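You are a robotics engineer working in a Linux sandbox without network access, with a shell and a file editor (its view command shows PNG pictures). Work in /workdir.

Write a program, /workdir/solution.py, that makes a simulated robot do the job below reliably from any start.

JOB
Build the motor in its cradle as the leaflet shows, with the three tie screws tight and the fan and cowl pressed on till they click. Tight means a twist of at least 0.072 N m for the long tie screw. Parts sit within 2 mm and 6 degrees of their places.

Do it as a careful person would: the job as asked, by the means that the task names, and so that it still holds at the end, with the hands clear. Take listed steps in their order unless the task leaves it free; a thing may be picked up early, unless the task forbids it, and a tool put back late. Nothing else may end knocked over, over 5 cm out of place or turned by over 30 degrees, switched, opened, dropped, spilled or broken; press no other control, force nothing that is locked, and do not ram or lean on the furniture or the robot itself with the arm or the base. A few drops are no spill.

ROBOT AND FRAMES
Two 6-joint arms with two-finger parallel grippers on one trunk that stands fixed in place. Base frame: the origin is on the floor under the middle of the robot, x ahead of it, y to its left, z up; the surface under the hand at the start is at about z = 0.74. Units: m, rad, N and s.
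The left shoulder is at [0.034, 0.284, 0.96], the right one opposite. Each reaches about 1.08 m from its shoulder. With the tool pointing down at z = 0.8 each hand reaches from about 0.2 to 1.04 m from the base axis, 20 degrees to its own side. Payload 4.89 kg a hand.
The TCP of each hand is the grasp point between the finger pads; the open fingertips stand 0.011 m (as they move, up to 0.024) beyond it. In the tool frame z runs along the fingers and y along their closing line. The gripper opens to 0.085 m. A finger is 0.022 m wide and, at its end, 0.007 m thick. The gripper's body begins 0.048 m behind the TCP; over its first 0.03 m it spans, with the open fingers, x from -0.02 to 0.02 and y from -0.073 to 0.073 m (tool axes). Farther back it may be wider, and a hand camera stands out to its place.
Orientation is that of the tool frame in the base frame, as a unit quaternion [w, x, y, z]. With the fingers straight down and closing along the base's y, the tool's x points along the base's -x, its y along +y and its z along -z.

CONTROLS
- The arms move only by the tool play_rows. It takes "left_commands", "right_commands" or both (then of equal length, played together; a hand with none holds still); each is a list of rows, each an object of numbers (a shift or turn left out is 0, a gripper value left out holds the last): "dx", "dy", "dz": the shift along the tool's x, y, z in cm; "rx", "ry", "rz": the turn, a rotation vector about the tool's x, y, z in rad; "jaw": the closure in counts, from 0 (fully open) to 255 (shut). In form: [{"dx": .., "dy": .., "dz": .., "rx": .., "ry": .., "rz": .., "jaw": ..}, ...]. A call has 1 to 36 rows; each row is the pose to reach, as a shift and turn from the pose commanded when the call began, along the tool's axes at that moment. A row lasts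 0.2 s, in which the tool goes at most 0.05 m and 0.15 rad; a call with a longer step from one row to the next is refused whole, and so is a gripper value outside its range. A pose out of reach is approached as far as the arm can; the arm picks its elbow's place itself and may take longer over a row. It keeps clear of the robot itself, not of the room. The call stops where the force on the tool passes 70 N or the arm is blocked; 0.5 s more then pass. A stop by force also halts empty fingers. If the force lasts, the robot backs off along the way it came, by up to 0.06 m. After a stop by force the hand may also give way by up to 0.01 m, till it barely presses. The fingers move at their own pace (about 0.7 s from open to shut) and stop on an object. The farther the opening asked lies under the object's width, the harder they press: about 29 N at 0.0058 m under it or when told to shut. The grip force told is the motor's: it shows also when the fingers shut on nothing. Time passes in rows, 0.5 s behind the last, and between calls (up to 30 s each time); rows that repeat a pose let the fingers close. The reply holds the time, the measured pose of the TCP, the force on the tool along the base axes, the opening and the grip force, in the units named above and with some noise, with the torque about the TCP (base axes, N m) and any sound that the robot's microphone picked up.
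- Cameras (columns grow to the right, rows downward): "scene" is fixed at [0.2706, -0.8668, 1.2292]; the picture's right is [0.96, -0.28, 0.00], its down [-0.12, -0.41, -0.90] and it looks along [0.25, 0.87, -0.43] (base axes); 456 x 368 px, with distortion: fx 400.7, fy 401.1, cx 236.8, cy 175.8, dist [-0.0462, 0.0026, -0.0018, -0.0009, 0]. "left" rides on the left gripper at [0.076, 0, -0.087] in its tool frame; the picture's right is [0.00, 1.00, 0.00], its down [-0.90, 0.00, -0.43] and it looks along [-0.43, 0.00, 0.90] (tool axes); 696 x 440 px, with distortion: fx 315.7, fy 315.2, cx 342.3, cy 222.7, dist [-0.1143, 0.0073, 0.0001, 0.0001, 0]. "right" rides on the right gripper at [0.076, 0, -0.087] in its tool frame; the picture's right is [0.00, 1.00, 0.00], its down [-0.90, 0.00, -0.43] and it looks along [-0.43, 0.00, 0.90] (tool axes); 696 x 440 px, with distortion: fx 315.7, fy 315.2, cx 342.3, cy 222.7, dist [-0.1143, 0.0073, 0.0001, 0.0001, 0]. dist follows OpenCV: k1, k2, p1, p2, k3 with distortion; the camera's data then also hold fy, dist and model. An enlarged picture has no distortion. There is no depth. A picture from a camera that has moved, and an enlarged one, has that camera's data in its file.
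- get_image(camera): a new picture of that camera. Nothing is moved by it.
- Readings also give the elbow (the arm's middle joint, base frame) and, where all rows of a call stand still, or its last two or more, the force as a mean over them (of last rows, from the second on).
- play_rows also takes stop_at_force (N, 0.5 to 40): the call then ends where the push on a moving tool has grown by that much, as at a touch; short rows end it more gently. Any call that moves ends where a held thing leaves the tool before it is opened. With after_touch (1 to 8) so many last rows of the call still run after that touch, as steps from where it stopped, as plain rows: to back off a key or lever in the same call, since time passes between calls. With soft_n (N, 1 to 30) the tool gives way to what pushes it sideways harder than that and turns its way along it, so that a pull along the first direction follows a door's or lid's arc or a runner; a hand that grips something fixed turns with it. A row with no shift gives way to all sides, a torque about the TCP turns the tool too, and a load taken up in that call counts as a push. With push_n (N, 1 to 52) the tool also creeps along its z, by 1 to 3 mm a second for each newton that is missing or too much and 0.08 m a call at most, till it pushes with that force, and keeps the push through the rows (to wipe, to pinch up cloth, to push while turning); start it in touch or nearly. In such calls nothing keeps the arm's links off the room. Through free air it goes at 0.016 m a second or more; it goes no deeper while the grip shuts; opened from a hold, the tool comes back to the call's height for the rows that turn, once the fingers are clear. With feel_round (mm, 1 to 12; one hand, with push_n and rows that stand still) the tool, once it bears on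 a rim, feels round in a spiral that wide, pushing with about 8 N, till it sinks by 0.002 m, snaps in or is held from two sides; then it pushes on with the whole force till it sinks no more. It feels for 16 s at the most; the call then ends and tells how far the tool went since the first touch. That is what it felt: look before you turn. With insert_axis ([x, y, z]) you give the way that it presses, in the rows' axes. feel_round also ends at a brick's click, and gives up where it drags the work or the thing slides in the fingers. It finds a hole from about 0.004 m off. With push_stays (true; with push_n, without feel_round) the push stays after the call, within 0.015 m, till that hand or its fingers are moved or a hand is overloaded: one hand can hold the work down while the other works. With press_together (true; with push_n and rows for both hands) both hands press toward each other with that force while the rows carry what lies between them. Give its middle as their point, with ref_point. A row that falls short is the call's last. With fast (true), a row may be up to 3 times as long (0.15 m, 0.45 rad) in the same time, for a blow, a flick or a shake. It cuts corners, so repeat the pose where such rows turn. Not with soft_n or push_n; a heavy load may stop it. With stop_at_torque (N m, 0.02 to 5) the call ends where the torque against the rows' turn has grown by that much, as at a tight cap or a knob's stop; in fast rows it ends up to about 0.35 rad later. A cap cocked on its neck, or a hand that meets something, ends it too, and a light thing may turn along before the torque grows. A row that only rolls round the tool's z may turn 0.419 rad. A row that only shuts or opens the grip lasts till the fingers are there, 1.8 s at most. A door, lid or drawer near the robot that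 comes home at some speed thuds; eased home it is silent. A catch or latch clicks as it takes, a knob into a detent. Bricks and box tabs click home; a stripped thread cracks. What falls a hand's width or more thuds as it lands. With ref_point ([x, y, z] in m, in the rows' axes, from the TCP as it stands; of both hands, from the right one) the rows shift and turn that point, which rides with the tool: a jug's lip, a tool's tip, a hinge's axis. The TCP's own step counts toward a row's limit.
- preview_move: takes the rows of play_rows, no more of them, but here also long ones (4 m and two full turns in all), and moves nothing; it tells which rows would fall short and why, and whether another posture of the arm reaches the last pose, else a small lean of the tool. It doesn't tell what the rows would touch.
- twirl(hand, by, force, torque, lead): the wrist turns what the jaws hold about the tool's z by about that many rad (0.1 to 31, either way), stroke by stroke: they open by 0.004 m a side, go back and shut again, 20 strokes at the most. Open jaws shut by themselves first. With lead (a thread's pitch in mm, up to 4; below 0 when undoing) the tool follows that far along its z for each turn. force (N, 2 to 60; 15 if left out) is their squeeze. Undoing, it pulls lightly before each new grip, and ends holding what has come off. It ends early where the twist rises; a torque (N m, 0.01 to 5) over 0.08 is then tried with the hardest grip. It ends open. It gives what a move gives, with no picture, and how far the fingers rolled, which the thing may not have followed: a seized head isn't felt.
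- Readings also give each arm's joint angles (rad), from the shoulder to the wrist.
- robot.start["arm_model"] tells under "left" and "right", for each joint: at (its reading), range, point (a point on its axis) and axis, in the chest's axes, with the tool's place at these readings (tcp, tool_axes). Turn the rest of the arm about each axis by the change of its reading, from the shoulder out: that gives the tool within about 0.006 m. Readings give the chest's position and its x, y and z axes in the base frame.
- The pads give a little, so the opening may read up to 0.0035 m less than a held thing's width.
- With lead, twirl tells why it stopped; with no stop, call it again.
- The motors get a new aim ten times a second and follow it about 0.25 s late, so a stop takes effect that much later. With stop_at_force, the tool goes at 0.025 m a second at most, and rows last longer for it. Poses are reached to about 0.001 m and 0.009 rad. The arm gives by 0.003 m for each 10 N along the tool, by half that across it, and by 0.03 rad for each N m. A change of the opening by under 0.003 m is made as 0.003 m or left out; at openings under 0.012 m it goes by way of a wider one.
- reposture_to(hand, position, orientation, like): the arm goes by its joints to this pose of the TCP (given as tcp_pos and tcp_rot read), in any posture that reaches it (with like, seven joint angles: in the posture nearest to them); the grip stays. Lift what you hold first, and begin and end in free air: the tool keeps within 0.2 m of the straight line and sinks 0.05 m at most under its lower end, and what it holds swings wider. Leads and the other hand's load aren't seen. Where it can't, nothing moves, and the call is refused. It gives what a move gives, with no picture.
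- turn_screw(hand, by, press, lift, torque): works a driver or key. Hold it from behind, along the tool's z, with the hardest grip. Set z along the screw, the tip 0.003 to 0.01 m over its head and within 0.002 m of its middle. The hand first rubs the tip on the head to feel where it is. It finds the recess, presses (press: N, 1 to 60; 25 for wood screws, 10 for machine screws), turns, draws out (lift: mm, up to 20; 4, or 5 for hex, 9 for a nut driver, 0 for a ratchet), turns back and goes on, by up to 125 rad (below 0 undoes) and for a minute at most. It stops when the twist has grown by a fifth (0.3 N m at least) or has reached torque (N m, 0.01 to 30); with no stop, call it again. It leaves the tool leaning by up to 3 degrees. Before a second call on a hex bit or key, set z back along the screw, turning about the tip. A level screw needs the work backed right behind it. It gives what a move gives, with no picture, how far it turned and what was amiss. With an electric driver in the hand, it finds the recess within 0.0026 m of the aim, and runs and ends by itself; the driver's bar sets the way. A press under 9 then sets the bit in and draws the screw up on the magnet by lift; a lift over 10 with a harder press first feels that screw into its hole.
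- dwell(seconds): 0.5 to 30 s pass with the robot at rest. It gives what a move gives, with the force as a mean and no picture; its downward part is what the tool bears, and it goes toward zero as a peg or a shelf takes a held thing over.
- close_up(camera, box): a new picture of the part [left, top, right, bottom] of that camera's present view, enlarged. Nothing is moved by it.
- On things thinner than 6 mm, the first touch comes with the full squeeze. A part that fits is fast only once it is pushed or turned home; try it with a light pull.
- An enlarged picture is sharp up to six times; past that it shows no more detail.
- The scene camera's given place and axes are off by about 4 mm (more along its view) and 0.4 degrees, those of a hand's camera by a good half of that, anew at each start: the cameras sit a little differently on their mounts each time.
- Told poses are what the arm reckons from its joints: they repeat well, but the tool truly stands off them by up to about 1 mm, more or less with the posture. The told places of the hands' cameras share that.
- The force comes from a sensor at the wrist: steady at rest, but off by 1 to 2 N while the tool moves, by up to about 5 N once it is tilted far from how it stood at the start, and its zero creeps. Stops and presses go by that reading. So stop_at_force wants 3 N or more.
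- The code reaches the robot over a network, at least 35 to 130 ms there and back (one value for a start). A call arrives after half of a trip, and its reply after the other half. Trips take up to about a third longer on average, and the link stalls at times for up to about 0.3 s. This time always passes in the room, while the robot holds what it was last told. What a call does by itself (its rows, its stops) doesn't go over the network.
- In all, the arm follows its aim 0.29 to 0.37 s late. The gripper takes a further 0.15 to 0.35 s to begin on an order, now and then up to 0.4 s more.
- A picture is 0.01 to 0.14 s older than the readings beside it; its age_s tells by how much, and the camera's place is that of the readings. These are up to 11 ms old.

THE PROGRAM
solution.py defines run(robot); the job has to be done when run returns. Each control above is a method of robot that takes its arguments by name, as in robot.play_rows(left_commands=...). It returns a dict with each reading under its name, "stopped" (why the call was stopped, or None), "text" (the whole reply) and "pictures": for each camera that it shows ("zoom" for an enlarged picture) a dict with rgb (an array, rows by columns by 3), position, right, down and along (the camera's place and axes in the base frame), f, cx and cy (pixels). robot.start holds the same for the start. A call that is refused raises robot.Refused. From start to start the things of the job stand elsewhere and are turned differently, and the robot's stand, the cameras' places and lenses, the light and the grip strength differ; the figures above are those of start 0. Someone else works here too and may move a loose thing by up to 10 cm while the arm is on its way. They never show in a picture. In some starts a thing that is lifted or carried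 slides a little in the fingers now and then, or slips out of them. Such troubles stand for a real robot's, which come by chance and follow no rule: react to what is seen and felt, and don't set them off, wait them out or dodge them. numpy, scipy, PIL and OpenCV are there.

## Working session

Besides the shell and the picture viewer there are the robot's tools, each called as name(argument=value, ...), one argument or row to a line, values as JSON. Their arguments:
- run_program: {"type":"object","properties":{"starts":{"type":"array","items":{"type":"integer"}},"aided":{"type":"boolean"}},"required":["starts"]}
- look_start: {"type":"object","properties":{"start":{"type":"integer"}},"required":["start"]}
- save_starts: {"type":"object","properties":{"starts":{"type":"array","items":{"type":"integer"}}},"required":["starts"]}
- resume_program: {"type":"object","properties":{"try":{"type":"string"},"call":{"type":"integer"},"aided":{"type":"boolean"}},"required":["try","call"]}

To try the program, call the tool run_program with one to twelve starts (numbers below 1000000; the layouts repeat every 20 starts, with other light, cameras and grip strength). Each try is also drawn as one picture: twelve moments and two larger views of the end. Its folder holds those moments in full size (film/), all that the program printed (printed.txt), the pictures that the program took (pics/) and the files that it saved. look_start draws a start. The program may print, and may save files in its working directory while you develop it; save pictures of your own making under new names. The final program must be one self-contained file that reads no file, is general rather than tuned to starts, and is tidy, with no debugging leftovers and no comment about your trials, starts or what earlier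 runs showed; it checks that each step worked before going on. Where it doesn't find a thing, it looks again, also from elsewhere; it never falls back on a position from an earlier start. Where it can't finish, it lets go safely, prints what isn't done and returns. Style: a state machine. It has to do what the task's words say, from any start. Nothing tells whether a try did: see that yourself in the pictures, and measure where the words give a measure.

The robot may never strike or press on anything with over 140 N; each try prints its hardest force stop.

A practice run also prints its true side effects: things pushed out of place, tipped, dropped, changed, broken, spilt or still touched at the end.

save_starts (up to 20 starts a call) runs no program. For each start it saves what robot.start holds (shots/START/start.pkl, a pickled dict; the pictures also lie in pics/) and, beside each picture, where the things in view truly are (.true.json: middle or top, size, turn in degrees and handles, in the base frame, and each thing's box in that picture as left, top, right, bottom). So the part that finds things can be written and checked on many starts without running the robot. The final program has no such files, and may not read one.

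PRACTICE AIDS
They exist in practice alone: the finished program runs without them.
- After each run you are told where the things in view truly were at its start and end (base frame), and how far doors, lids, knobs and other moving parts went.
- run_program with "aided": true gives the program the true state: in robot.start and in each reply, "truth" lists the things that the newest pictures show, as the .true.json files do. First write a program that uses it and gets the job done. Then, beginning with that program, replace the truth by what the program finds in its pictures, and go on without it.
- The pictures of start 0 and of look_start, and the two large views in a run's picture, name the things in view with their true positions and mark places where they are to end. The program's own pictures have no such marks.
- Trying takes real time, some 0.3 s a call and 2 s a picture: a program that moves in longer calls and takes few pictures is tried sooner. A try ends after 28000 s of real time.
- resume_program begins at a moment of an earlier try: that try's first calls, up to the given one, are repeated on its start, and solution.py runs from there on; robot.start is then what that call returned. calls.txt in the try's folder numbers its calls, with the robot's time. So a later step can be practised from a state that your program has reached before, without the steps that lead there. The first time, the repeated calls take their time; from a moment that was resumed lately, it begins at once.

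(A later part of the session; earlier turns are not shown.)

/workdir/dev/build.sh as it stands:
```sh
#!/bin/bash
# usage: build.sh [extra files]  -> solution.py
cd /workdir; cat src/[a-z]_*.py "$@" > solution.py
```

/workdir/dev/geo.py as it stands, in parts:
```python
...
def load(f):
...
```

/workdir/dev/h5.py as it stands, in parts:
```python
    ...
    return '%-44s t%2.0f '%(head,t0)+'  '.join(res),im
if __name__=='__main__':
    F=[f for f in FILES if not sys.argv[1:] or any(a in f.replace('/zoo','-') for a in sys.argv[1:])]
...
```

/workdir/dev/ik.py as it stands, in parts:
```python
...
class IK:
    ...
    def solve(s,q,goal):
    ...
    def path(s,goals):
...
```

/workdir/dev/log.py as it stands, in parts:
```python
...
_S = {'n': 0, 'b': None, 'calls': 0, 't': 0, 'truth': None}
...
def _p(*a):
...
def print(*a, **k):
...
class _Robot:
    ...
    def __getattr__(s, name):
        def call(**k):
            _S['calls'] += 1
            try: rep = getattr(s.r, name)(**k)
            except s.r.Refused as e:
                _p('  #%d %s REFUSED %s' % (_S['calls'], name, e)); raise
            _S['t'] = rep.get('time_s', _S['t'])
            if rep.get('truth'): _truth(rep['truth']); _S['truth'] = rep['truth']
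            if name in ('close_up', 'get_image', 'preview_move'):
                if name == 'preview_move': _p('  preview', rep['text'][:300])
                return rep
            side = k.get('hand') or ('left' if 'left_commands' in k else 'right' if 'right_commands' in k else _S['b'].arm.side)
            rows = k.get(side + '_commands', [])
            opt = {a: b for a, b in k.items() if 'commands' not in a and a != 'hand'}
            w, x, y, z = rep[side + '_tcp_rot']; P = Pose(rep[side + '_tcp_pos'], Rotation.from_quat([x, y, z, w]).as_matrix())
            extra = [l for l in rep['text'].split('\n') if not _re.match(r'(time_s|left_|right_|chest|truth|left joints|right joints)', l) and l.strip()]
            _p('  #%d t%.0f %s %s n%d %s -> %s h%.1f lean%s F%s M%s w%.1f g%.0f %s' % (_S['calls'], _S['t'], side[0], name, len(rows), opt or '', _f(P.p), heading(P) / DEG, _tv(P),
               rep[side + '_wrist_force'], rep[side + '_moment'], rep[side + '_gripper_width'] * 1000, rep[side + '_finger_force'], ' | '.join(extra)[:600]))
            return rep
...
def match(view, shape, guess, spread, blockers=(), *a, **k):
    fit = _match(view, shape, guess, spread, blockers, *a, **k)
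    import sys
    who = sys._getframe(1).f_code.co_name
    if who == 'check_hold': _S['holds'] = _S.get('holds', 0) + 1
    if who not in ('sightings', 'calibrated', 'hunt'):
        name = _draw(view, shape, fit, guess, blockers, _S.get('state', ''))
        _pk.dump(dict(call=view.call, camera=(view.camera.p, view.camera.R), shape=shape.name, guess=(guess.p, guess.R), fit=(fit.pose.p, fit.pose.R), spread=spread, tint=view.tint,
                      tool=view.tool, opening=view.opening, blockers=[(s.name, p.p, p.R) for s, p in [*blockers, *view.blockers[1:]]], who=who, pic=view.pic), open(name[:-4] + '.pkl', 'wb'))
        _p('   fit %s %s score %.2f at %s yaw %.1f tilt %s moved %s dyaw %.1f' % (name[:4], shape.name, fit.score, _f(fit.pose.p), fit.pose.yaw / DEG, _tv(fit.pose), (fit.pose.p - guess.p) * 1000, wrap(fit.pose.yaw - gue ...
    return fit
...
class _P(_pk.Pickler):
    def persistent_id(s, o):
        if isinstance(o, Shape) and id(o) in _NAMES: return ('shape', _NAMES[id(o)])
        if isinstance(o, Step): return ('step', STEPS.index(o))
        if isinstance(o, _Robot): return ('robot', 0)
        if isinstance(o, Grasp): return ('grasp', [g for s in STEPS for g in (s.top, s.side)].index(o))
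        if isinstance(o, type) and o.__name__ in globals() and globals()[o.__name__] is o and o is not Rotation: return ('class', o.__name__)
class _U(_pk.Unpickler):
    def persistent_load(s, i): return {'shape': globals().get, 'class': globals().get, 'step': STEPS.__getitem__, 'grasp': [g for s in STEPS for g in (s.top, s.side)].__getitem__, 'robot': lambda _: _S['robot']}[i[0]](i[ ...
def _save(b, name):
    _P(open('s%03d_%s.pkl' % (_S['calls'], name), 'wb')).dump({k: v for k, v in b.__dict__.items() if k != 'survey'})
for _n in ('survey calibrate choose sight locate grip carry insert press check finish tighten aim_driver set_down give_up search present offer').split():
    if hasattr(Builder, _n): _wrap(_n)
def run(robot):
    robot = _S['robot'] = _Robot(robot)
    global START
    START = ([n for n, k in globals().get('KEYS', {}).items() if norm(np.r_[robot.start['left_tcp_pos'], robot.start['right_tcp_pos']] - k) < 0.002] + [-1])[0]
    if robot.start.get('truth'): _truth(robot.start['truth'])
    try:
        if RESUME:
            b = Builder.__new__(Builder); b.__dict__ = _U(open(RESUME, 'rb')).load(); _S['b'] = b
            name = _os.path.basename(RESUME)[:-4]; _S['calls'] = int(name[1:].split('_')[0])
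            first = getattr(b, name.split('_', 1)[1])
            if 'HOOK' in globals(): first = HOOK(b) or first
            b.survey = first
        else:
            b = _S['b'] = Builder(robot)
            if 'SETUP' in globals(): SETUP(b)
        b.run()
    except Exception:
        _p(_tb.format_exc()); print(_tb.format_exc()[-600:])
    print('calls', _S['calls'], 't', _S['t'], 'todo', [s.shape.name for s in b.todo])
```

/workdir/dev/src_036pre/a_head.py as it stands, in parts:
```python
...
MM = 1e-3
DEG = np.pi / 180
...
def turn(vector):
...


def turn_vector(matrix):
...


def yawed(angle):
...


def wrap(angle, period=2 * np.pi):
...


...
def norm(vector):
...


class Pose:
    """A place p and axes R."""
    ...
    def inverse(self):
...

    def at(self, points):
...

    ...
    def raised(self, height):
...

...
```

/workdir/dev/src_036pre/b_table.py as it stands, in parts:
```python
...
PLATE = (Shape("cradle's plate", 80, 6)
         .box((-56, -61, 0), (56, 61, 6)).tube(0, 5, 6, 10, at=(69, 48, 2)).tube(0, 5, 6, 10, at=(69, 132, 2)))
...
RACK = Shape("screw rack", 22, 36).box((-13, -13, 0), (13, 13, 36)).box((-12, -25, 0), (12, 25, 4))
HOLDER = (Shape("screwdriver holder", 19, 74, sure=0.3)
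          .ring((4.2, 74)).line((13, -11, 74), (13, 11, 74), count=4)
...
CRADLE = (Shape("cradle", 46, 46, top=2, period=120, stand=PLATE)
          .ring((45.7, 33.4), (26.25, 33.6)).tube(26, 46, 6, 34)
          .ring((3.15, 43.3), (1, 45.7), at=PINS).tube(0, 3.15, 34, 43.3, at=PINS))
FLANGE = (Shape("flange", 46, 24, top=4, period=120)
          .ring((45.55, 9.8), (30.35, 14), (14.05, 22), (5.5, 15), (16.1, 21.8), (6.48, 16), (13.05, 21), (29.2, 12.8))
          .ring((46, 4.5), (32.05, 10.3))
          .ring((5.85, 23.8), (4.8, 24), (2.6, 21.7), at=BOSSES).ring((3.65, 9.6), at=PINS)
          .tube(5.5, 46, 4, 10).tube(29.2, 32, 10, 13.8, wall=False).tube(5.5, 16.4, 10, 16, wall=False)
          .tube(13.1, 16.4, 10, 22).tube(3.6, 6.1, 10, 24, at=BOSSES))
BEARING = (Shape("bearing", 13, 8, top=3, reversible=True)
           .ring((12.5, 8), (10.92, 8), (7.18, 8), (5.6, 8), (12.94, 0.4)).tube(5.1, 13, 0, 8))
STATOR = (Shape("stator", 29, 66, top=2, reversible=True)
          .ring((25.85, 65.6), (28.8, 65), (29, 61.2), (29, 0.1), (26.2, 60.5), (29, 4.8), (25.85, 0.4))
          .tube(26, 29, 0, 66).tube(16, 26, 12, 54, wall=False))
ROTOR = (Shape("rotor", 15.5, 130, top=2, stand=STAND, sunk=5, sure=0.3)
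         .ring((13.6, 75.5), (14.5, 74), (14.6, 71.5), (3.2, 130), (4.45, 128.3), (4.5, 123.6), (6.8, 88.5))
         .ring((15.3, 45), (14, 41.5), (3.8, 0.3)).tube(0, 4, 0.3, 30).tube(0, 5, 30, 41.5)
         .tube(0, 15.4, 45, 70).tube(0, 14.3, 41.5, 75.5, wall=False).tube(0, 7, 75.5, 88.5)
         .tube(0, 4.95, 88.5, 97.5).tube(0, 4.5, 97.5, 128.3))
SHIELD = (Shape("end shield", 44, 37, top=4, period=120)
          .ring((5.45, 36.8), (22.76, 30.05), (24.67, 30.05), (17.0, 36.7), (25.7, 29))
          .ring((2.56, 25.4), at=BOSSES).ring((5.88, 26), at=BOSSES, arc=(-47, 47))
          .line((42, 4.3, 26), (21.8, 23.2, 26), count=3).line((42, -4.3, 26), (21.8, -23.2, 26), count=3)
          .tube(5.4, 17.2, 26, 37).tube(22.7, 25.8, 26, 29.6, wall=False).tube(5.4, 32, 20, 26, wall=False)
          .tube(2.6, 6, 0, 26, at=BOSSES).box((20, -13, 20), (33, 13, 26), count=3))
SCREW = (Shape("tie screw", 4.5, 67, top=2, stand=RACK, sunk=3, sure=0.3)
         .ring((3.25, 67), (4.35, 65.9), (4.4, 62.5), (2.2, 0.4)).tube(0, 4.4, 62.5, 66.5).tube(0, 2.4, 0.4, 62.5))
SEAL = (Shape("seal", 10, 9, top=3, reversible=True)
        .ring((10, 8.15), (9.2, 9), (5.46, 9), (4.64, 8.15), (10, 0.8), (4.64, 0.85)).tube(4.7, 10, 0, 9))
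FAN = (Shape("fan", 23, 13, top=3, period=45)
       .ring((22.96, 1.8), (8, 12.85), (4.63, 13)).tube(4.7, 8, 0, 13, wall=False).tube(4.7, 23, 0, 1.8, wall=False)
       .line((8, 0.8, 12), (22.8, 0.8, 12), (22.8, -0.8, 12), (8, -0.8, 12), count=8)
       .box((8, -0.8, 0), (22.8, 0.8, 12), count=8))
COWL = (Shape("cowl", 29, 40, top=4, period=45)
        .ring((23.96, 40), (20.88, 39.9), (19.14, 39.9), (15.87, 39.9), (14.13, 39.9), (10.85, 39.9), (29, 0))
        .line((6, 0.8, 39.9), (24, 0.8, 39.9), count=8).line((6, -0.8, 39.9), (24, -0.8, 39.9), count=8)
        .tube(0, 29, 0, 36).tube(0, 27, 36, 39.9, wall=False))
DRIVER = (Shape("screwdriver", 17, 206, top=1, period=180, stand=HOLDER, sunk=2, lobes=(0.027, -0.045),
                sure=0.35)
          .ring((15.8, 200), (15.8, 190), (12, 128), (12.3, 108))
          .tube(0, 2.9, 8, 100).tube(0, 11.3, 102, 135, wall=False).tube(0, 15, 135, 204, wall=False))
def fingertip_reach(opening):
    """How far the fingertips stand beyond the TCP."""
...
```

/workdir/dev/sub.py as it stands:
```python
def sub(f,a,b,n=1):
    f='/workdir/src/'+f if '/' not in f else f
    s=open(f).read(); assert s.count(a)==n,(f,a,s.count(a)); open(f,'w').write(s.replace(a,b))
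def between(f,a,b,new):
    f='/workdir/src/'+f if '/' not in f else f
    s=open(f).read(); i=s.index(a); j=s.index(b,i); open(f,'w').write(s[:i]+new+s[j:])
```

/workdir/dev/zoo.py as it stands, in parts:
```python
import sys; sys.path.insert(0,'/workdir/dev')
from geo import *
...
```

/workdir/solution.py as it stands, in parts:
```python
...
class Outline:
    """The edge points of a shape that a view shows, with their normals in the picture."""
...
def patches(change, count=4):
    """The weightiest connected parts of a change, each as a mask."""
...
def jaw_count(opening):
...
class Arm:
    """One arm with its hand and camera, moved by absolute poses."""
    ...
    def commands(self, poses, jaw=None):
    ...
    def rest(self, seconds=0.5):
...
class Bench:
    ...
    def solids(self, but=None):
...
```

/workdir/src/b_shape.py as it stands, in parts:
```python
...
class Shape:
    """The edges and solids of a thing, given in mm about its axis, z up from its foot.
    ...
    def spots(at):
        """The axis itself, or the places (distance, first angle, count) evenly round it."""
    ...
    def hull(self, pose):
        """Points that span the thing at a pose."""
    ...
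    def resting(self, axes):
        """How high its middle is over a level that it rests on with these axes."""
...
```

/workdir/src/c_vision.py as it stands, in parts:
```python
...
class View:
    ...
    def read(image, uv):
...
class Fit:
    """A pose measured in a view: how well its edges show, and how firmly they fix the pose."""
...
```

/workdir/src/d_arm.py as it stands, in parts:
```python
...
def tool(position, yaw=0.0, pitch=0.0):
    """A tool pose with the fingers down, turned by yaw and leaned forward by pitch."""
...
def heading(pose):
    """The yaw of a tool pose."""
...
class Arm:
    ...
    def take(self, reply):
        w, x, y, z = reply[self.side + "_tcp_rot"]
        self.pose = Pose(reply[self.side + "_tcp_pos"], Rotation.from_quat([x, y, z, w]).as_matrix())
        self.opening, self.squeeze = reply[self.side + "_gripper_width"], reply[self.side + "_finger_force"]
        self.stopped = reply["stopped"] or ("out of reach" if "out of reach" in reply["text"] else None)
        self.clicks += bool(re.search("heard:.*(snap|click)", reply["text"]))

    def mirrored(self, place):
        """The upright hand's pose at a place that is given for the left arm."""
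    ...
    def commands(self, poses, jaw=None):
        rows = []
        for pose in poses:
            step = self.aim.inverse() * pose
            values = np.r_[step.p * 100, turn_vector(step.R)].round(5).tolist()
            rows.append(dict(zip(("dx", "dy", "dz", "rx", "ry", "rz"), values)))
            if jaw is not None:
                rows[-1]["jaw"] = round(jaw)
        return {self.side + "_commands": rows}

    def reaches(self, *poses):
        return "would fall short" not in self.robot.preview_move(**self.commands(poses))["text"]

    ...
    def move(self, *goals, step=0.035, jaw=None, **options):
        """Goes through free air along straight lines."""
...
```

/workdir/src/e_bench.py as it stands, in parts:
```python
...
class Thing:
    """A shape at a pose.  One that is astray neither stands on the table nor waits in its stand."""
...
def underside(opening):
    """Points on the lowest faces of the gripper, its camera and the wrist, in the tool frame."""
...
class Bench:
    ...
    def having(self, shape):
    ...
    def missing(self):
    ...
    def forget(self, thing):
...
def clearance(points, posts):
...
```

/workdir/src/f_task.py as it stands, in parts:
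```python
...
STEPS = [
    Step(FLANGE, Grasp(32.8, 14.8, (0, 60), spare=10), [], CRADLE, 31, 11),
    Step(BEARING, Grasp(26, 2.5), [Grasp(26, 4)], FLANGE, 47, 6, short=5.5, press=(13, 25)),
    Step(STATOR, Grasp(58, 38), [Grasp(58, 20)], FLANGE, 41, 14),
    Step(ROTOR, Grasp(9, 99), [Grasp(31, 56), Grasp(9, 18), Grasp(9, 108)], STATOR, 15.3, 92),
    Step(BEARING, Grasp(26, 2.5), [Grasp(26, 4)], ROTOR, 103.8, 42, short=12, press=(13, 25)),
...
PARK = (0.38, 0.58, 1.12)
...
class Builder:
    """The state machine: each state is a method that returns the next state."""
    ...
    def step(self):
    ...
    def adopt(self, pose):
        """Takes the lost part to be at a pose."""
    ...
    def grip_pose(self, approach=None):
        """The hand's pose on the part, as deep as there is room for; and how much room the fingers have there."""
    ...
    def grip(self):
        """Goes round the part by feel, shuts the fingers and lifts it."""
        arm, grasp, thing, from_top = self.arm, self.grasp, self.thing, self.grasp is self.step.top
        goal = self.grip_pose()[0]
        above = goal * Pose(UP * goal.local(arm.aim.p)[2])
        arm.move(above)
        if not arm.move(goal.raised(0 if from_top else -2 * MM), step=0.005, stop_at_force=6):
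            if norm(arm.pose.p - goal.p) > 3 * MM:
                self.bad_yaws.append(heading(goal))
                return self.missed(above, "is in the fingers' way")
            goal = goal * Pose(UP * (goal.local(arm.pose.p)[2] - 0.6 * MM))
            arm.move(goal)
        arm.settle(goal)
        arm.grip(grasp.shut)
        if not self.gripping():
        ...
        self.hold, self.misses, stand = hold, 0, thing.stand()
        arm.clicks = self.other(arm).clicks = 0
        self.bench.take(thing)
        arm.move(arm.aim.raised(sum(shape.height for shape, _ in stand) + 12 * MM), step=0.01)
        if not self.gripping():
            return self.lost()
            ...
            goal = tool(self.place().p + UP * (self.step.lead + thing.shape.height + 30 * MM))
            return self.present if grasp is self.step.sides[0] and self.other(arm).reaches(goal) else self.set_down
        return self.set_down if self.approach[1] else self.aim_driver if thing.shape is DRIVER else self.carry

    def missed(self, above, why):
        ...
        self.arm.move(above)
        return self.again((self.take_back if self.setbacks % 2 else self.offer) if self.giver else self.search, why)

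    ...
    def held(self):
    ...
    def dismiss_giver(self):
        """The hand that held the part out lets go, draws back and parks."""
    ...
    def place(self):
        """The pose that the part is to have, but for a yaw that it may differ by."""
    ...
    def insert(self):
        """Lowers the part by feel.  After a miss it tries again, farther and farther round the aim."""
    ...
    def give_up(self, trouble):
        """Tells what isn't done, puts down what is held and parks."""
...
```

```bash
cd /workdir && cat > dev/mock.py <<'E'
"""kinematic mock: tests the planner (no vision) on random fallen poses"""
import sys,pickle,json,glob,traceback,collections
sys.path.insert(0,'/workdir/dev')
for _f in sorted(glob.glob('/workdir/src/[a-z]_*.py')): exec(compile(open(_f).read(),_f,'exec'))
import ik as _ik
np.set_printoptions(precision=2,suppress=True,linewidth=200)
NAMES={'flange':FLANGE,'bearing':BEARING,'stator':STATOR,'rotor':ROTOR,'shield':SHIELD,'seal':SEAL,'screw':SCREW,'fan':FAN,'cowl':COWL,'screwdriver':DRIVER}
class Done(Exception): pass
class Mock:
    class Refused(Exception): pass
    def __init__(s,n):
        s.start=pickle.load(open('/workdir/shots/%d/start.pkl'%n,'rb')); s.w={'left':.085,'right':.085}; s.g={'left':0,'right':0}; s.log=[]; s.worst=(1,''); s.rows=0
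        s.ik={k:_ik.IK(s.start,k) for k in s.w}; s.q={k:s.ik[k].q0.copy() for k in s.w}; s.lim=(9,'')
    def reply(s,stopped=None):
        r={'stopped':stopped,'text':'heard: a click'}
        for k,p in s.p.items():
            x,y,z,w=Rotation.from_matrix(p.R).as_quat(); r.update({k+'_tcp_pos':p.p,k+'_tcp_rot':[w,x,y,z],k+'_gripper_width':s.w[k],k+'_finger_force':s.g[k]})
        return r
    def poses(s,k):
        side='left' if 'left_commands' in k else 'right'
        return side,[(s.p[side]*Pose(np.array([r['dx'],r['dy'],r['dz']])/100,turn([r['rx'],r['ry'],r['rz']])),r.get('jaw')) for r in k[side+'_commands']]
    def preview_move(s,**k):
        side,P=s.poses(k)
        bad=any(norm(p.p[:2])<0.26 or norm(p.p-[0.034,0.284*(1 if side=='left' else -1),0.96])>0.85 for p,_ in P)
        return {'text':'would fall short' if bad else 'ok'}
    def dwell(s,**k): return s.reply()
    def play_rows(s,**k):
        side,P=s.poses(k); b=s.b; arm=b.arms[side]; stop=None
        if not 1<=len(P)<=36: raise s.Refused('rows')
        for p,j in P:
            d=s.p[side].inverse()*p
            if norm(d.p)>0.05 or norm(turn_vector(d.R))>0.15: raise s.Refused('long row %s %.3f %.3f'%(s.state,norm(d.p),norm(turn_vector(d.R))))
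            if 'stop_at_force' in k and s.state!='grip':
                if b.hold:
                    h=p*b.hold; floor=b.place().p[2] if s.state=='insert' else .74+(b.thing.shape.sunk if b.grasp is b.step.top else 0)
                    if b.thing.shape.hull(h)[:,2].min()<floor-.0005: stop='force'; break
                elif s.state=='press' and p.p[2]-fingertip_reach(s.w[side])<b.place().p[2]+b.thing.shape.height: stop='force'; break
            s.p[side]=p; s.rows+=1
            q,e=s.ik[side].solve(s.q[side],p); s.q[side]=q; rg=s.ik[side].rng; m=np.minimum(q-rg[:,0],rg[:,1]-q)[rg[:,1]-rg[:,0]>.1].min() if e<1e-3 else -9
            if m<s.lim[0]: s.lim=(round(m,2),s.state)
            if j is not None:
                w=float(np.interp(j,[0,60,100,140,170,200,225,255],[85.2,65.3,52.4,38.4,28.4,18.4,10.4,0]))*MM
                s.w[side],s.g[side]=(b.grasp.width,20) if s.state=='grip' and w<b.grasp.width else (w,0)
            if s.state not in('insert','press','check','dismiss'):
                posts=b.bench.posts(b.thing); pts=p.at(underside(s.w[side]))
                c=min(clearance(pts,posts),pts[:,2].min()-.74)
                if c<s.worst[0] and s.state!='grip': s.worst=(c,s.state)
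                if b.hold and arm is b.arm and s.state not in ('grip',) and 'stop_at_force' not in k and norm(p.p[:2]-s.from_[:2])>.004:
                    c=clearance(b.thing.shape.hull(p*b.hold),posts)
                    if c<s.worst[0]: s.worst=(c,s.state+'-part')
                if b.giver:
                    o=s.p['left' if side=='right' else 'right']; A=o.at(underside(s.w['left' if side=='right' else 'right'])[::2]); c=np.linalg.norm(pts[::2,None]-A,axis=-1).min()
                    s.hands=min(getattr(s,'hands',1),c)
        return s.reply(stop)
class V:
    blockers=[]
def case(n,k,pose,verbose=False):
    m=Mock(n); b=m.b=Builder(m); m.p={s:a.pose for s,a in b.arms.items()}; m.state='init'; m.from_=np.zeros(3)
    t=json.load(open('/workdir/shots/%d/pics/000_scene.true.json'%n)); t=t['things'] if isinstance(t,dict) else t
    for x in t:
        sh=NAMES.get(x['name'].split()[-1])
        if sh: b.bench.loose.append(Thing(sh,Pose([*(x['handles'][0] if sh is DRIVER else x['centre'])[:2],.74+sh.sunk],yawed(wrap((x['yaw']+90)*DEG,sh.period) if sh.period else 0))))
    assert [s.name for s in b.bench.missing()]==['cradle'],b.bench.missing()
    cr=Thing(CRADLE,Pose([.455,.025,.74])); b.bench.built.append(cr); b.bench.stands.append(Thing(PLATE,cr.pose))
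    for i in range(k+(pose is not None)):
        b.thing=b.bench.having(b.step.shape)[0]; b.bench.take(b.thing)
        if i<k:
            if b.step.shape is DRIVER: b.bench.loose.append(b.thing); b.slack_screws=[]
            else: b.thing.pose=b.place(); b.bench.built.append(b.thing)
            b.todo.pop(0)
    for a in b.arms.values(): a.aim=a.pose=m.p[a.side]=a.mirrored(PARK); a.look=lambda *a:V(); a.overview=lambda:V(); m.q[a.side]=m.ik[a.side].path([a.aim])[0]
    b.measure=lambda *a,**k:True; b.check_hold=lambda:True; b.look=lambda *a:V()
    globals().update(match=lambda v,s,g,*a,**k:Fit(g,.5),confirmed=lambda a,b,s,g,bl:Fit(g,.5),print=lambda *a:m.log.append('!'+str(a[0])[:70]))
    def search():
        p=b.held() if b.hold else b.thing.pose; b.hold=None; b.bench.forget(b.thing); b.arm.move(b.arm.aim.raised(.06)); b.dismiss_giver(); return b.adopt(p)
    def tighten(): b.slack_screws=[]; return b.aim_driver
    b.search,b.tighten=search,tighten
    if pose is not None:
        pose=pose(b)
        if pose is None: return None
    state=b.choose if pose is None else b.adopt(pose); n0=len(b.todo); end='ok'
    try:
        while state and (len(b.todo)==n0):
            m.state=state.__name__; m.from_=b.arm.aim.p.copy()
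            if m.state in('grip',): m.log.append('grip:%s%s y%d l%d'%(b.arm.side[0],'T' if b.grasp is b.step.top else b.step.sides.index(b.grasp),heading(b.grip_pose()[0])/DEG,b.approach[1]/DEG))
            elif m.state in('set_down','present','search','take_back'): m.log.append(m.state)
            state=state()
    except (Trouble,Mock.Refused) as e:
        end='TROUBLE '+str(e)
        m.state='give_up'; b.give_up(e)
    except Exception: end=traceback.format_exc()
    return dict(end=end,log=[l for l in m.log if not l.startswith('!Stopped')],worst=m.worst,lim=m.lim,rows=m.rows,hands=getattr(m,'hands',None),pose=pose)
def fallen(seed):
    def f(b):
        r=np.random.default_rng(seed); sh=b.step.shape
        for _ in range(300):
            tilt=90 if sh.slender or (b.step.sides and r.random()<(0.6 if sh is STATOR else 0.15)) else 0
            R=yawed(r.uniform(-3.14,3.14))@turn([0,tilt*DEG,0]); a=r.uniform(0,6.28); d=r.uniform(.05,.2)
            c=np.array([.455+d*np.cos(a),.025+d*np.sin(a),0]); c[2]=.74+sh.resting(R)
            p=Pose(c-R@sh.middle,R); pts=np.vstack([p.at([[x*rr,y*rr,z] for x,y in Shape.spots((1,0,8))]) for _,_,_,rr,z0,z1 in sh.tubes[:5] for z in np.linspace(z0,z1,4)])
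            if clearance(pts,b.bench.posts())>0 and pts[:,0].min()>.27: return p
    return f
if __name__=='__main__':
    import builtins; P=builtins.print
    from multiprocessing import Pool
    def job(a):
        n,k,seed=a
        try: return a,case(n,k,None if seed is None else fallen(seed))
        except AssertionError as e: return a,None
    if sys.argv[1]=='nominal': J=[(n,k,None) for n in range(20) for k in range(len(STEPS))]
    else: J=[(s%20,int(k),s*20+int(k)) for k in sys.argv[2:] for s in range(int(sys.argv[1]))]
    for a,r in Pool(2).imap(job,J):
        if r and (sys.argv[1]!='nominal' or r['end']!='ok' or len(r['log'])>1 or r['worst'][0]<.004 or r['lim'][0]<.1):
            P(a,STEPS[a[1]].shape.name[-6:],'' if r['pose'] is None else '(%d %d) t%d'%(*r['pose'].at(STEPS[a[1]].shape.middle)[:2]*1000,r['pose'].tilt/DEG),r['end'],' '.join(r['log'])[:200],'| c%.1f %s'%(r['worst'][0]*1000,r['worst'][1]),'j%s %s'%r['lim'],r['rows'],'' if r['hands'] is None else 'hands %.1f'%(r['hands']*1000))
E
export OMP_NUM_THREADS=1; time python3 dev/mock.py nominal 2>&1 | head -60
```

```text
(1, 4, None) earing  ok grip:lT y0 l0 | c19.0 carry-part j-0.01 grip 128 
(1, 12, None) cowl  ok grip:rT y0 l0 | c19.0 carry-part j0.06 grip 134 
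(2, 4, None) earing  ok grip:lT y0 l0 | c19.0 carry-part j0.02 grip 126 
(3, 1, None) earing  ok grip:lT y0 l0 | c18.9 carry-part j0.08 grip 100 
(3, 4, None) earing  ok grip:lT y0 l0 | c19.0 carry-part j-0.04 grip 132 
(4, 1, None) earing  ok grip:lT y0 l0 | c18.9 carry-part j-0.05 grip 102 
(5, 12, None) cowl  ok grip:rT y0 l0 | c19.0 carry-part j0.02 grip 135 
(6, 1, None) earing  ok grip:lT y0 l0 | c18.9 carry-part j0.03 grip 98 
(8, 12, None) cowl  ok grip:rT y0 l0 | c19.0 carry j-0.0 grip 134 
(9, 1, None) earing  ok grip:lT y0 l0 | c18.9 carry-part j0.03 grip 101 
(13, 4, None) earing  ok grip:lT y0 l0 | c19.0 carry-part j-0.02 grip 130 
(13, 12, None) cowl  ok grip:rT y0 l0 | c19.0 carry j0.07 grip 136 
(14, 4, None) earing  ok grip:lT y0 l0 | c19.0 carry-part j0.04 grip 126 
(14, 11, None) fan  ok grip:rT y114 l-12 set_down grip:rT y-20 l0 | c2.0 set_down j0.3 grip 195 
(15, 1, None) earing  ok grip:lT y0 l0 | c18.9 carry-part j0.04 grip 101 
(16, 1, None) earing  ok grip:lT y0 l0 | c18.9 carry-part j0.02 grip 101 
(17, 1, None) earing  ok grip:lT y0 l0 | c18.9 carry-part j-0.05 grip 102 
(17, 12, None) cowl  ok grip:rT y0 l0 | c19.0 carry-part j0.09 grip 136 
real	1m6.546s
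user	2m10.667s
sys	0m0.928s
```

```bash
cd /workdir && export OMP_NUM_THREADS=1; cat > /tmp/a.py <<'E'
import sys; sys.path.insert(0,'/workdir/dev')
from mock import *
import builtins; P=builtins.print
m=Mock(4); ik=m.ik['left']; P(ik.rng)
for n in (4,17,3):
    t=json.load(open('/workdir/shots/%d/pics/000_scene.true.json'%n)); t=t['things'] if isinstance(t,dict) else t
    for x in t:
        if 'bearing' in x['name']: P(n,x['centre'],ik.path([tool([*x['centre'][:2],0.765])]))
t=json.load(open('/workdir/shots/14/pics/000_scene.true.json')); t=t['things'] if isinstance(t,dict) else t
for x in t: P(x['name'],x['centre'],x['yaw'])
E
python3 /tmp/a.py; grep -n "choose bearing" -A14 runs/032_start3/log.txt | cut -c1-200 | tail -16
```

```text
[[-2.97  2.97]
 [-1.66  1.95]
 [ 0.    0.  ]
 [ 0.03  2.86]
 [-1.15  4.76]
 [-2.97  2.97]
 [-3.05  3.05]]
4 [0.276, 0.345, 0.744] (array([-0.29, -0.05,  0.  ,  2.92,  2.87,  1.57, -0.29]), np.float64(-0.054126158423061455), np.float64(0.16029897123403192))
4 [0.481, 0.429, 0.744] (array([-0.35,  0.32,  0.  ,  2.39,  2.71,  1.57, -0.35]), np.float64(0.4764459664138223), np.float64(0.09114096690809603))
17 [0.273, 0.337, 0.744] (array([-0.25, -0.05,  0.  ,  2.92,  2.87,  1.57, -0.25]), np.float64(-0.05427101539304635), np.float64(0.16031570772113213))
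17 [0.417, 0.337, 0.744] (array([-0.15,  0.24,  0.  ,  2.54,  2.77,  1.57, -0.15]), np.float64(0.32665752480968324), np.float64(0.11299316787387514))
3 [0.321, 0.335, 0.744] (array([-0.2 ,  0.07,  0.  ,  2.79,  2.86,  1.57, -0.2 ]), np.float64(0.07441691235250536), np.float64(0.14138283676500452))
3 [0.293, 0.397, 0.744] (array([-0.51, -0.03,  0.  ,  2.9 ,  2.87,  1.57, -0.51]), np.float64(-0.0386112211076699), np.float64(0.15862504758752394))
round motor flange [0.307, 0.149, 0.752] -81.0
small sealed bearing [0.408, 0.26, 0.744] -109.0
small sealed bearing [0.296, 0.306, 0.744] -53.0
finned motor stator [0.552, 0.162, 0.773] -96.0
motor rotor [0.495, 0.315, 0.81] -90.0
motor end shield [0.318, -0.161, 0.759] -86.0
rubber shaft seal [0.389, -0.273, 0.744] -92.0
long tie screw [0.525, -0.127, 0.776] -90.0
long tie screw [0.525, -0.165, 0.776] -90.0
long tie screw [0.525, -0.203, 0.776] -90.0
cooling fan [0.456, -0.289, 0.746] -88.0
fan cowl [0.456, -0.384, 0.76] -78.0
cross screwdriver [0.518, -0.295, 0.845] 102.0
masking tape [0.805, -0.335, 0.752] -84.0
marker pen [0.805, -0.505, 0.749] -25.0
leaflet [0.755, -0.026, 0.873] -93.0
--
236:== choose bearing  (call 168, t 263)
237-  preview every row is in reach
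238-== locate bearing  (call 169, t 263)
239-  #170 t268 l play_rows n16  -> (369.8 400.0 108.7) h-0.0 lean(-0.1 0.2) F[0.1, -0.5, 0.1] M[0.07, 0.01, 0.01] w40.5 g0 
240-   fit m043 bearing score 0.75 at (370.3 400.4 0.7) yaw -0.1 tilt (0.0 -0.0) moved [0.27 0.01 0.01] dyaw 0.0 measure
241-  #172 t270 l play_rows n5  -> (370.7 400.1 46.7) h-0.0 lean(0.0 0.2) F[-0.9, 0.2, 0.4] M[-0.03, -0.13, 0.0] w40.5 g0 
242-   fit m044 bearing score 0.77 at (370.2 400.2 0.6) yaw -0.1 tilt (0.0 -0.0) moved [-0.09 -0.15 -0.07] dyaw -0.0 measure
243-== grip bearing  (call 173, t 270)
244-  #174 t271 l play_rows n2  -> (370.7 400.3 46.6) h-0.0 lean(0.1 -0.3) F[-0.4, -0.2, 0.5] M[0.01, -0.07, 0.01] w40.5 g0 
245-  #175 t272 l play_rows n5 {'stop_at_force': 6} -> (370.6 400.1 26.5) h-0.0 lean(0.1 -0.3) F[-0.2, -0.2, 0.5] M[0.03, -0.02, -0.01] w40.5 g0 
246-  #176 t275 l play_rows n1  -> (370.6 400.1 26.4) h-0.0 lean(0.1 -0.3) F[-0.3, -0.1, 0.5] M[0.02, -0.05, 0.01] w26.0 g34 
247-     truth bearing (371 400 14) yaw -95.0 tilt 0
248-  #177 t276 l play_rows n3  -> (370.6 400.2 36.6) h-0.0 lean(0.1 -0.3) F[0.1, -0.1, -0.9] M[0.01, 0.02, -0.01] w26.0 g34 
249-    hold [ 0.41  0.02 25.77] (-0.1 -0.4)
250-== carry bearing  (call 177, t 276)
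```

```bash
cd /workdir && export OMP_NUM_THREADS=1; time python3 dev/mock.py 8 0 1 2 3 5 6 9 10 11 12 2>&1 | cut -c1-260 | head -120
```

```text
(0, 0, 0) flange (437 -105) t0 ok grip:rT y-21 l0 | c18.7 carry-part j0.68 grip 85 
(1, 0, 20) flange (608 11) t0 ok grip:lT y-24 l0 | c18.7 carry-part j0.77 sight 81 
(2, 0, 40) flange (381 144) t0 ok grip:lT y-8 l0 | c18.7 carry-part j0.49 grip 81 
(3, 0, 60) flange (541 -75) t0 ok grip:rT y56 l0 | c18.7 carry-part j0.78 sight 94 
(4, 0, 80) flange (417 163) t0 ok grip:lT y-20 l0 | c18.7 carry-part j0.53 grip 83 
(5, 0, 100) flange (592 1) t0 ok grip:lT y15 l0 | c18.7 carry-part j0.76 sight 82 
(6, 0, 120) flange (317 165) t0 ok grip:lT y15 l0 | c18.7 carry-part j0.32 grip 85 
(7, 0, 140) flange (349 -57) t0 ok grip:rT y-39 l0 | c18.7 carry-part j0.6 grip 85 
(0, 1, 1) earing (506 -73) t0 ok grip:rT y-45 l0 | c17.6 locate j0.78 sight 96 
(1, 1, 21) earing (548 -98) t0 ok grip:rT y45 l0 | c12.1 carry j0.78 sight 100 
(2, 1, 41) earing (577 148) t0 ok grip:lT y-29 l0 | c18.5 locate j0.77 sight 90 
(3, 1, 61) earing (647 22) t0 ok grip:lT y0 l0 | c18.9 carry-part j0.77 sight 88 
(4, 1, 81) earing (575 -49) t0 ok grip:rT y0 l0 | c19.0 carry-part j0.78 sight 93 
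(5, 1, 101) earing (484 -110) t0 ok grip:rT y-15 l0 | c18.7 carry j0.77 grip 96 
(6, 1, 121) earing (353 62) t0 ok grip:lT y0 l0 | c19.0 carry-part j0.59 grip 86 
(7, 1, 141) earing (532 25) t0 ok grip:lT y0 l0 | c16.7 locate j0.77 sight 83 
(0, 2, 2) stator (326 92) t89 ok grip:l0 y-119 l0 present grip:rT y-21 l0 | c19.0 carry-part j0.45 locate 266 hands 2.1
(1, 2, 22) stator (580 103) t89 ok grip:l0 y71 l0 present grip:rT y-21 l0 | c19.0 carry-part j0.6 present 258 hands 2.1
(2, 2, 42) stator (466 -142) t89 ok grip:r0 y-8 l0 present grip:lT y21 l0 | c-4.4 present j0.6 present 247 hands 2.2
(3, 2, 62) stator (472 -66) t0 ok grip:rT y-45 l0 | c19.0 carry-part j0.78 sight 93 
(4, 2, 82) stator (494 217) t0 ok grip:lT y-29 l0 | c19.0 carry-part j0.65 grip 90 
(5, 2, 102) stator (497 -59) t89 ok grip:r0 y-137 l0 present grip:lT y21 l0 | c-5.2 present j0.21 locate 249 hands 1.9
(6, 2, 122) stator (597 54) t0 ok grip:lT y0 l0 | c19.0 carry-part j0.77 sight 85 
(7, 2, 142) stator (505 156) t0 ok grip:lT y0 l0 | c19.0 carry-part j0.76 grip 87 
(0, 3, 3) rotor (469 194) t89 ok grip:l0 y30 l0 present grip:rT y-21 l0 | c19.0 carry-part j0.56 present 297 hands 18.3
(1, 3, 23) rotor (486 179) t89 ok grip:l0 y72 l0 present grip:rT y-21 l0 | c19.0 carry-part j0.58 present 299 hands 18.3
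(2, 3, 43) rotor (445 137) t89 ok grip:l0 y-89 l0 present grip:rT y-21 l0 | c19.0 carry-part j0.58 locate 312 hands 18.3
(3, 3, 63) rotor (428 133) t89 ok grip:l0 y144 l0 present grip:rT y-21 l0 | c19.0 carry-part j0.18 present 303 hands 18.3
(4, 3, 83) rotor (593 64) t89 ok grip:l0 y113 l0 present grip:rT y-21 l0 | c19.0 carry-part j0.6 present 308 hands 18.3
(5, 3, 103) rotor (467 101) t89 ok grip:l0 y112 l0 present grip:rT y-21 l0 | c15.2 locate j0.6 present 303 hands 18.3
(6, 3, 123) rotor (533 52) t89 ok grip:r0 y-126 l0 present grip:lT y21 l0 | c-4.4 present j0.27 locate 306 hands 21.8
(7, 3, 143) rotor (579 6) t89 ok grip:l0 y148 l0 present grip:rT y-21 l0 | c19.0 carry-part j-0.01 present 312 hands 18.3
(0, 5, 5) shield (500 -94) t0 ok grip:rT y-29 l0 | c16.4 locate j0.77 sight 106 
(1, 5, 25) shield (537 25) t0 ok grip:lT y-29 l0 | c15.2 locate j0.77 sight 98 
(2, 5, 45) shield (362 -37) t0 ok grip:rT y0 l0 | c13.8 locate j0.68 grip 105 
(3, 5, 65) shield (349 13) t0 ok grip:lT y0 l0 | c12.1 locate j0.71 grip 103 
(4, 5, 85) shield (337 46) t0 ok grip:lT y0 l0 | c12.0 locate j0.61 grip 101 
(5, 5, 105) shield (390 74) t0 ok grip:lT y-15 l0 | c10.2 locate j0.65 grip 98 
(6, 5, 125) shield (346 29) t0 ok grip:lT y0 l0 | c19.0 carry-part j0.67 grip 101 
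(7, 5, 145) shield (434 204) t0 ok grip:lT y0 l0 | c17.0 locate j0.52 grip 106 
(0, 6, 6)  screw (396 112) t89 ok grip:l0 y-178 l0 present grip:rT y-21 l0 | c11.7 locate j0.39 locate 328 hands 7.2
(1, 6, 26)  screw (505 -97) t89 ok grip:r2 y-103 l0 set_down !the tie screw had to be laid down; trying again search grip:r0 y0 l0 present grip:lT y21 l0 | c-5.2 present j0.56 sight 423 hands 6.6
(2, 6, 46)  screw (474 -100) t89 ok grip:r0 y-145 l0 present grip:lT y21 l0 | c-4.4 present j0.12 locate 299 hands 7.3
(3, 6, 66)  screw (345 70) t89 ok grip:l0 y25 l0 present grip:rT y-21 l0 | c16.3 carry-part j0.5 locate 296 hands 7.2
(4, 6, 86)  screw (519 151) t89 ok grip:l0 y-138 l0 present grip:rT y-21 l0 | c16.3 carry-part j0.6 present 316 hands 7.2
(5, 6, 106)  screw (509 101) t89 ok grip:l0 y2 l-30 present grip:rT y-21 l0 | c14.2 locate j0.32 offer 308 hands 0.9
(6, 6, 126)  screw (575 -22) t89 ok grip:r0 y-65 l0 present grip:lT y21 l0 | c-4.4 present j0.6 present 304 hands 7.3
(7, 6, 146)  screw (372 103) t89 ok grip:l0 y-59 l0 present grip:rT y-21 l0 | c11.0 locate j0.51 locate 306 hands 7.2
(0, 9, 9) driver (422 161) t89 ok grip:l0 y-46 l0 present grip:rT y-22 l0 | c16.5 aim_driver-part j0.5 grip 318 hands 9.8
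(1, 9, 29) driver (488 -113) t89 ok grip:r2 y97 l0 set_down !the screwdriver had to be laid down; trying again search grip:l0 y0 l0 present grip:rT y-22 l0 | c5.8 set_down j0.58 locate 418 hands 9.8
(2, 9, 49) driver (364 -34) t89 ok grip:l0 y142 l-30 present grip:rT y-22 l0 | c6.3 present j-9 offer 339 hands 17.4
(3, 9, 69) driver (284 50) t89 ok grip:r0 y-95 l0 present grip:lT y21 l0 | c16.5 aim_driver-part j0.42 carry 317 hands 9.4
(4, 9, 89) driver (453 212) t89 ok grip:l0 y-38 l0 present grip:rT y-21 l0 | c16.5 aim_driver-part j0.49 present 316 hands 9.8
(5, 9, 109) driver (542 -111) t89 ok grip:r0 y-152 l0 present grip:lT y22 l0 | c14.4 present j0.07 present 320 hands 9.4
(6, 9, 129) driver (473 208) t89 ok grip:l0 y138 l0 present grip:rT y-22 l0 | c16.5 aim_driver-part j0.44 locate 320 hands 9.8
(7, 9, 149) driver (378 46) t89 ok grip:r0 y-82 l29 present grip:lT y21 l0 | c6.7 present j0.42 carry 319 hands 0.5
(0, 10, 10) seal (500 -64) t0 ok grip:rT y75 l0 | c12.7 locate j0.78 sight 119 
(1, 10, 30) seal (571 101) t0 ok grip:lT y0 l0 | c19.0 carry j0.77 sight 105 
(2, 10, 50) seal (577 77) t0 ok grip:lT y-15 l0 | c19.0 carry-part j0.77 sight 105 
(3, 10, 70) seal (369 200) t0 ok grip:lT y0 l0 | c19.0 carry-part j0.36 grip 110 
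(4, 10, 90) seal (342 12) t0 ok grip:lT y0 l0 | c17.0 locate j0.69 grip 102 
(5, 10, 110) seal (425 -96) t0 ok grip:rT y29 l0 | c14.9 locate j0.66 grip 113 
(6, 10, 130) seal (416 129) t0 ok grip:lT y-45 l0 | c9.8 locate j0.59 grip 107 
(7, 10, 150) seal (476 -72) t89 ok grip:r0 y-36 l0 present grip:lT y21 l0 | c-4.4 present j0.6 present 262 hands 1.1
(0, 11, 11) fan (517 54) t89 TROUBLE the fan lies where no hand can take it  | c327.3 give_up j0.93 give_up 12 
(1, 11, 31) fan (398 -81) t0 ok grip:rT y46 l0 | c18.9 locate j0.64 grip 103 
(2, 11, 51) fan (452 108) t0 ok grip:lT y43 l-12 set_down grip:lT y-1 l0 | c4.0 set_down j0.63 grip 165 
(3, 11, 71) fan (464 -119) t0 ok grip:rT y-12 l0 | c19.0 carry-part j0.71 grip 104 
(4, 11, 91) fan (494 -60) t0 ok grip:rT y80 l0 | c11.7 locate j0.77 sight 105 
(5, 11, 111) fan (306 19) t0 ok grip:lT y-6 l0 | c19.0 carry-part j0.61 grip 99 
(6, 11, 131) fan (561 -60) t89 ok grip:r0 y17 l0 present grip:lT y44 l0 | c-4.4 present j0.6 present 264 hands 1.0
(7, 11, 151) fan (415 -123) t0 ok grip:rT y17 l0 | c13.6 locate j0.59 grip 105 
(0, 12, 12) cowl (586 27) t0 ok grip:lT y-29 l0 | c19.0 carry-part j0.77 sight 115 
(1, 12, 32) cowl (602 -6) t0 ok grip:rT y15 l0 | c19.0 carry-part j0.78 sight 121 
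(2, 12, 52) cowl (550 -48) t0 ok grip:rT y15 l0 | c9.4 locate j0.78 sight 123 
(3, 12, 72) cowl (540 -31) t0 ok grip:rT y15 l0 | c5.1 locate j0.78 sight 122 
(4, 12, 92) cowl (307 63) t0 ok grip:lT y0 l0 | c19.0 carry-part j0.52 grip 114 
(5, 12, 112) cowl (496 -54) t89 TROUBLE the cowl lies where no hand can take it  | c327.3 give_up j0.93 give_up 12 
(6, 12, 132) cowl (449 -157) t89 ok grip:r0 y-58 l0 present grip:lT y21 l0 | c-4.4 present j0.57 locate 267 hands 1.1
(7, 12, 152) cowl (579 64) t0 ok grip:lT y-15 l0 | c19.0 carry-part j0.77 sight 112 
real	0m34.115s
user	1m6.721s
sys	0m0.497s
```

```bash
cd /workdir && python3 - <<'E'
import sys; sys.path.insert(0,'dev')
from sub import *
f='/workdir/dev/log.py'
sub(f,"[g for s in STEPS for g in (s.top, s.side)].index(o)","[g for s in STEPS for g in (s.top, *s.sides)].index(o)")
sub(f,"[g for s in STEPS for g in (s.top, s.side)].__getitem__","[g for s in STEPS for g in (s.top, *s.sides)].__getitem__")
sub(f,"('sightings', 'calibrated', 'hunt')","('sightings', 'calibrated', 'hunt', 'confirmed', 'examine')")
sub(f,"if name == 'preview_move': _p('  preview', rep['text'][:300])","if name == 'preview_move': _p('  preview', rep['text'][:200])")
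sub(f,"search present offer').split()","search present offer take_back').split()")
sub(f,"if k != 'survey'})","if not callable(v) or k == 'robot'})")
sub(f,"def run(robot):","""def _true(shape, near):
    th = _S['truth'] or []; th = th['things'] if isinstance(th, dict) else th
    c = [t for t in th if t['name'].split()[-1] == shape.name.split()[-1]]
    if not c: return 'no truth'
    t = min(c, key=lambda t: norm(near - t['centre'])); return 'truth off %s t%d y%d' % (((near - t['centre']) / MM).round().astype(int), t['tilt'], t['yaw'])
_examine = Builder.examine
def _ex(self, view, change):
    _S['n'] += 1; im = np.clip(view.image, 0, 255).astype(np.uint8)[:, :, ::-1].copy()
    for k, p in enumerate(patches(change, 3)): im[p] = im[p] * 0.5 + np.array([(0, 0, 127), (0, 127, 0), (127, 0, 0)][k])
    cv2.imwrite('m%03d_change.jpg' % _S['n'], im); _p('   change m%03d' % _S['n'], [int(p.sum()) for p in patches(change, 3)])
    _S['views'] = []; shape = self.thing.shape
    for fit in _examine(self, view, change):
        ims = []; _S['n'] += 1
        for v in _S['views'][-2:]:
            im = np.clip(v.image, 0, 255).astype(np.uint8)[:, :, ::-1].copy()
            for u, w in Outline(v, shape, fit.pose, self.bench.solids(), spacing=7).uv: cv2.circle(im, (int(round(u)), int(round(w))), 1, (0, 0, 255), -1)
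            cv2.putText(im, '%.2f' % fit.score, (3, 32), 0, 0.8, (255, 0, 0), 2); ims.append(cv2.resize(im, (696, 440)))
        cv2.imwrite('m%03d_examine_%s.jpg' % (_S['n'], shape.name.split()[-1]), np.hstack(ims))
        _P(open('m%03d_examine.pkl' % _S['n'], 'wb')).dump(dict(view=view, views=_S['views'], change=np.float16(change), fit=fit, shape=shape, solids=self.bench.solids(), truth=_S['truth'], before=self.before[2]))
        _p('   exam m%03d %.2f at %s tilt %.0f %s' % (_S['n'], fit.score, _f(fit.pose.at(shape.middle)), fit.pose.tilt / DEG, _true(shape, fit.pose.at(shape.middle))))
        yield fit
Builder.examine = _ex
_look = Arm.look
def _lk(self, *a, **k):
    v = _look(self, *a, **k); _S.setdefault('views', []).append(v); del _S['views'][:-12]; return v
Arm.look = _lk
_grip = Builder.grip
def _gr(self):
    t = self.thing
    if t.astray: _p('   astray %s %s y%.0f l%.0f at %s tilt %.0f %s' % (self.arm.side, 'top' if self.grasp is self.step.top else self.step.sides.index(self.grasp), self.approach[0] / DEG, self.approach[1] / DEG, _f(t.pose.at(t.shape.middle)), t.pose.tilt / DEG, _true(t.shape, t.pose.at(t.shape.middle))))
    return _grip(self)
_gr.__name__ = 'grip'; Builder.grip = _gr
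def run(robot):""")
E
cat > dev/inject.py <<'E'
RESUME = None
def STOP(b, name): return _S['t'] > LIMIT.get(START, LIMIT[None]) and not b.hold and not b.giver or (name == 'tighten' and START in NO_TIGHTEN)
def SETUP(b):
    """practice only: opens the fingers at a planned share of a carry or an insertion"""
    _p('START', START)
    plan = dict(PLAN.get(START, {}))
    if START in PLAN and 9 not in plan: b.todo = [s for s in b.todo if s.shape is not DRIVER]
    play0 = Arm.play
    def play(arm, poses, jaw=None, **k):
        i = STEPS.index(b.step) if b.todo else -1
        if i in plan and b.hold and len(poses) > 3 and (_S['state'] in ('carry', 'aim_driver') if plan[i][0] == 'c' else _S['state'] == 'insert' and 'stop_at_force' in k):
            share = plan.pop(i)[1]; n = max(1, int(round(share * (len(poses) - 1))) + 1); _p('!! INJECT', b.step.shape.name, share)
            if 'stop_at_force' in k:
                play0(arm, poses[:n], jaw, **k); play0(arm, [arm.aim], jaw_count(min(b.grasp.width + 0.012, 0.085)))
            else:
                rows = arm.commands(poses[:n][:36])
                for r in rows[arm.side + '_commands'][-2:]: r['jaw'] = round(jaw_count(min(b.grasp.width + 0.016, 0.085)))
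                arm.take(b.robot.play_rows(**rows)); arm.aim = arm.pose
            arm.rest(1.0); arm.stopped = 'the held thing left the tool'
            return False
        return play0(arm, poses, jaw, **k)
    Arm.play = play
E
cat > dev/cfg.py <<'E'
PLAN = {1001: {3: ('c', .5), 6: ('c', .6), 10: ('c', .6)},
        1002: {2: ('c', .85), 4: ('c', .95), 7: ('c', .8)},
        1003: {0: ('c', .7), 3: ('c', .95), 10: ('c', .95)},
        1004: {1: ('c', .98), 5: ('c', .5), 7: ('c', .97)},
        1005: {2: ('c', .4), 3: ('i', .1), 11: ('c', .9)},
        1006: {6: ('c', .3), 8: ('c', .85), 12: ('c', .9)},
        1007: {9: ('c', .5)},
        4: {0: ('i', .2), 2: ('i', .2), 4: ('i', .1), 5: ('i', .2), 6: ('i', .1), 11: ('i', .1)},
        5: {1: ('c', .8), 3: ('c', .75), 11: ('c', .5), 12: ('c', .5)},
        0: {}, 2: {}, 14: {}}
LIMIT = {None: 1000}
NO_TIGHTEN = [1007]
E
awk 'length>120{print FILENAME": "FNR}' src/*.py; dev/build.sh dev/key_table.py dev/log.py dev/inject.py dev/cfg.py; python3 -c "
import ast;ast.parse(open('/workdir/solution.py').read())"; cd /tmp && python3 -c "
import sys; sys.path.insert(0,'/workdir'); import solution; print('ok')"
```

```text
src/f_task.py: 64
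src/f_task.py: 664
ok
```

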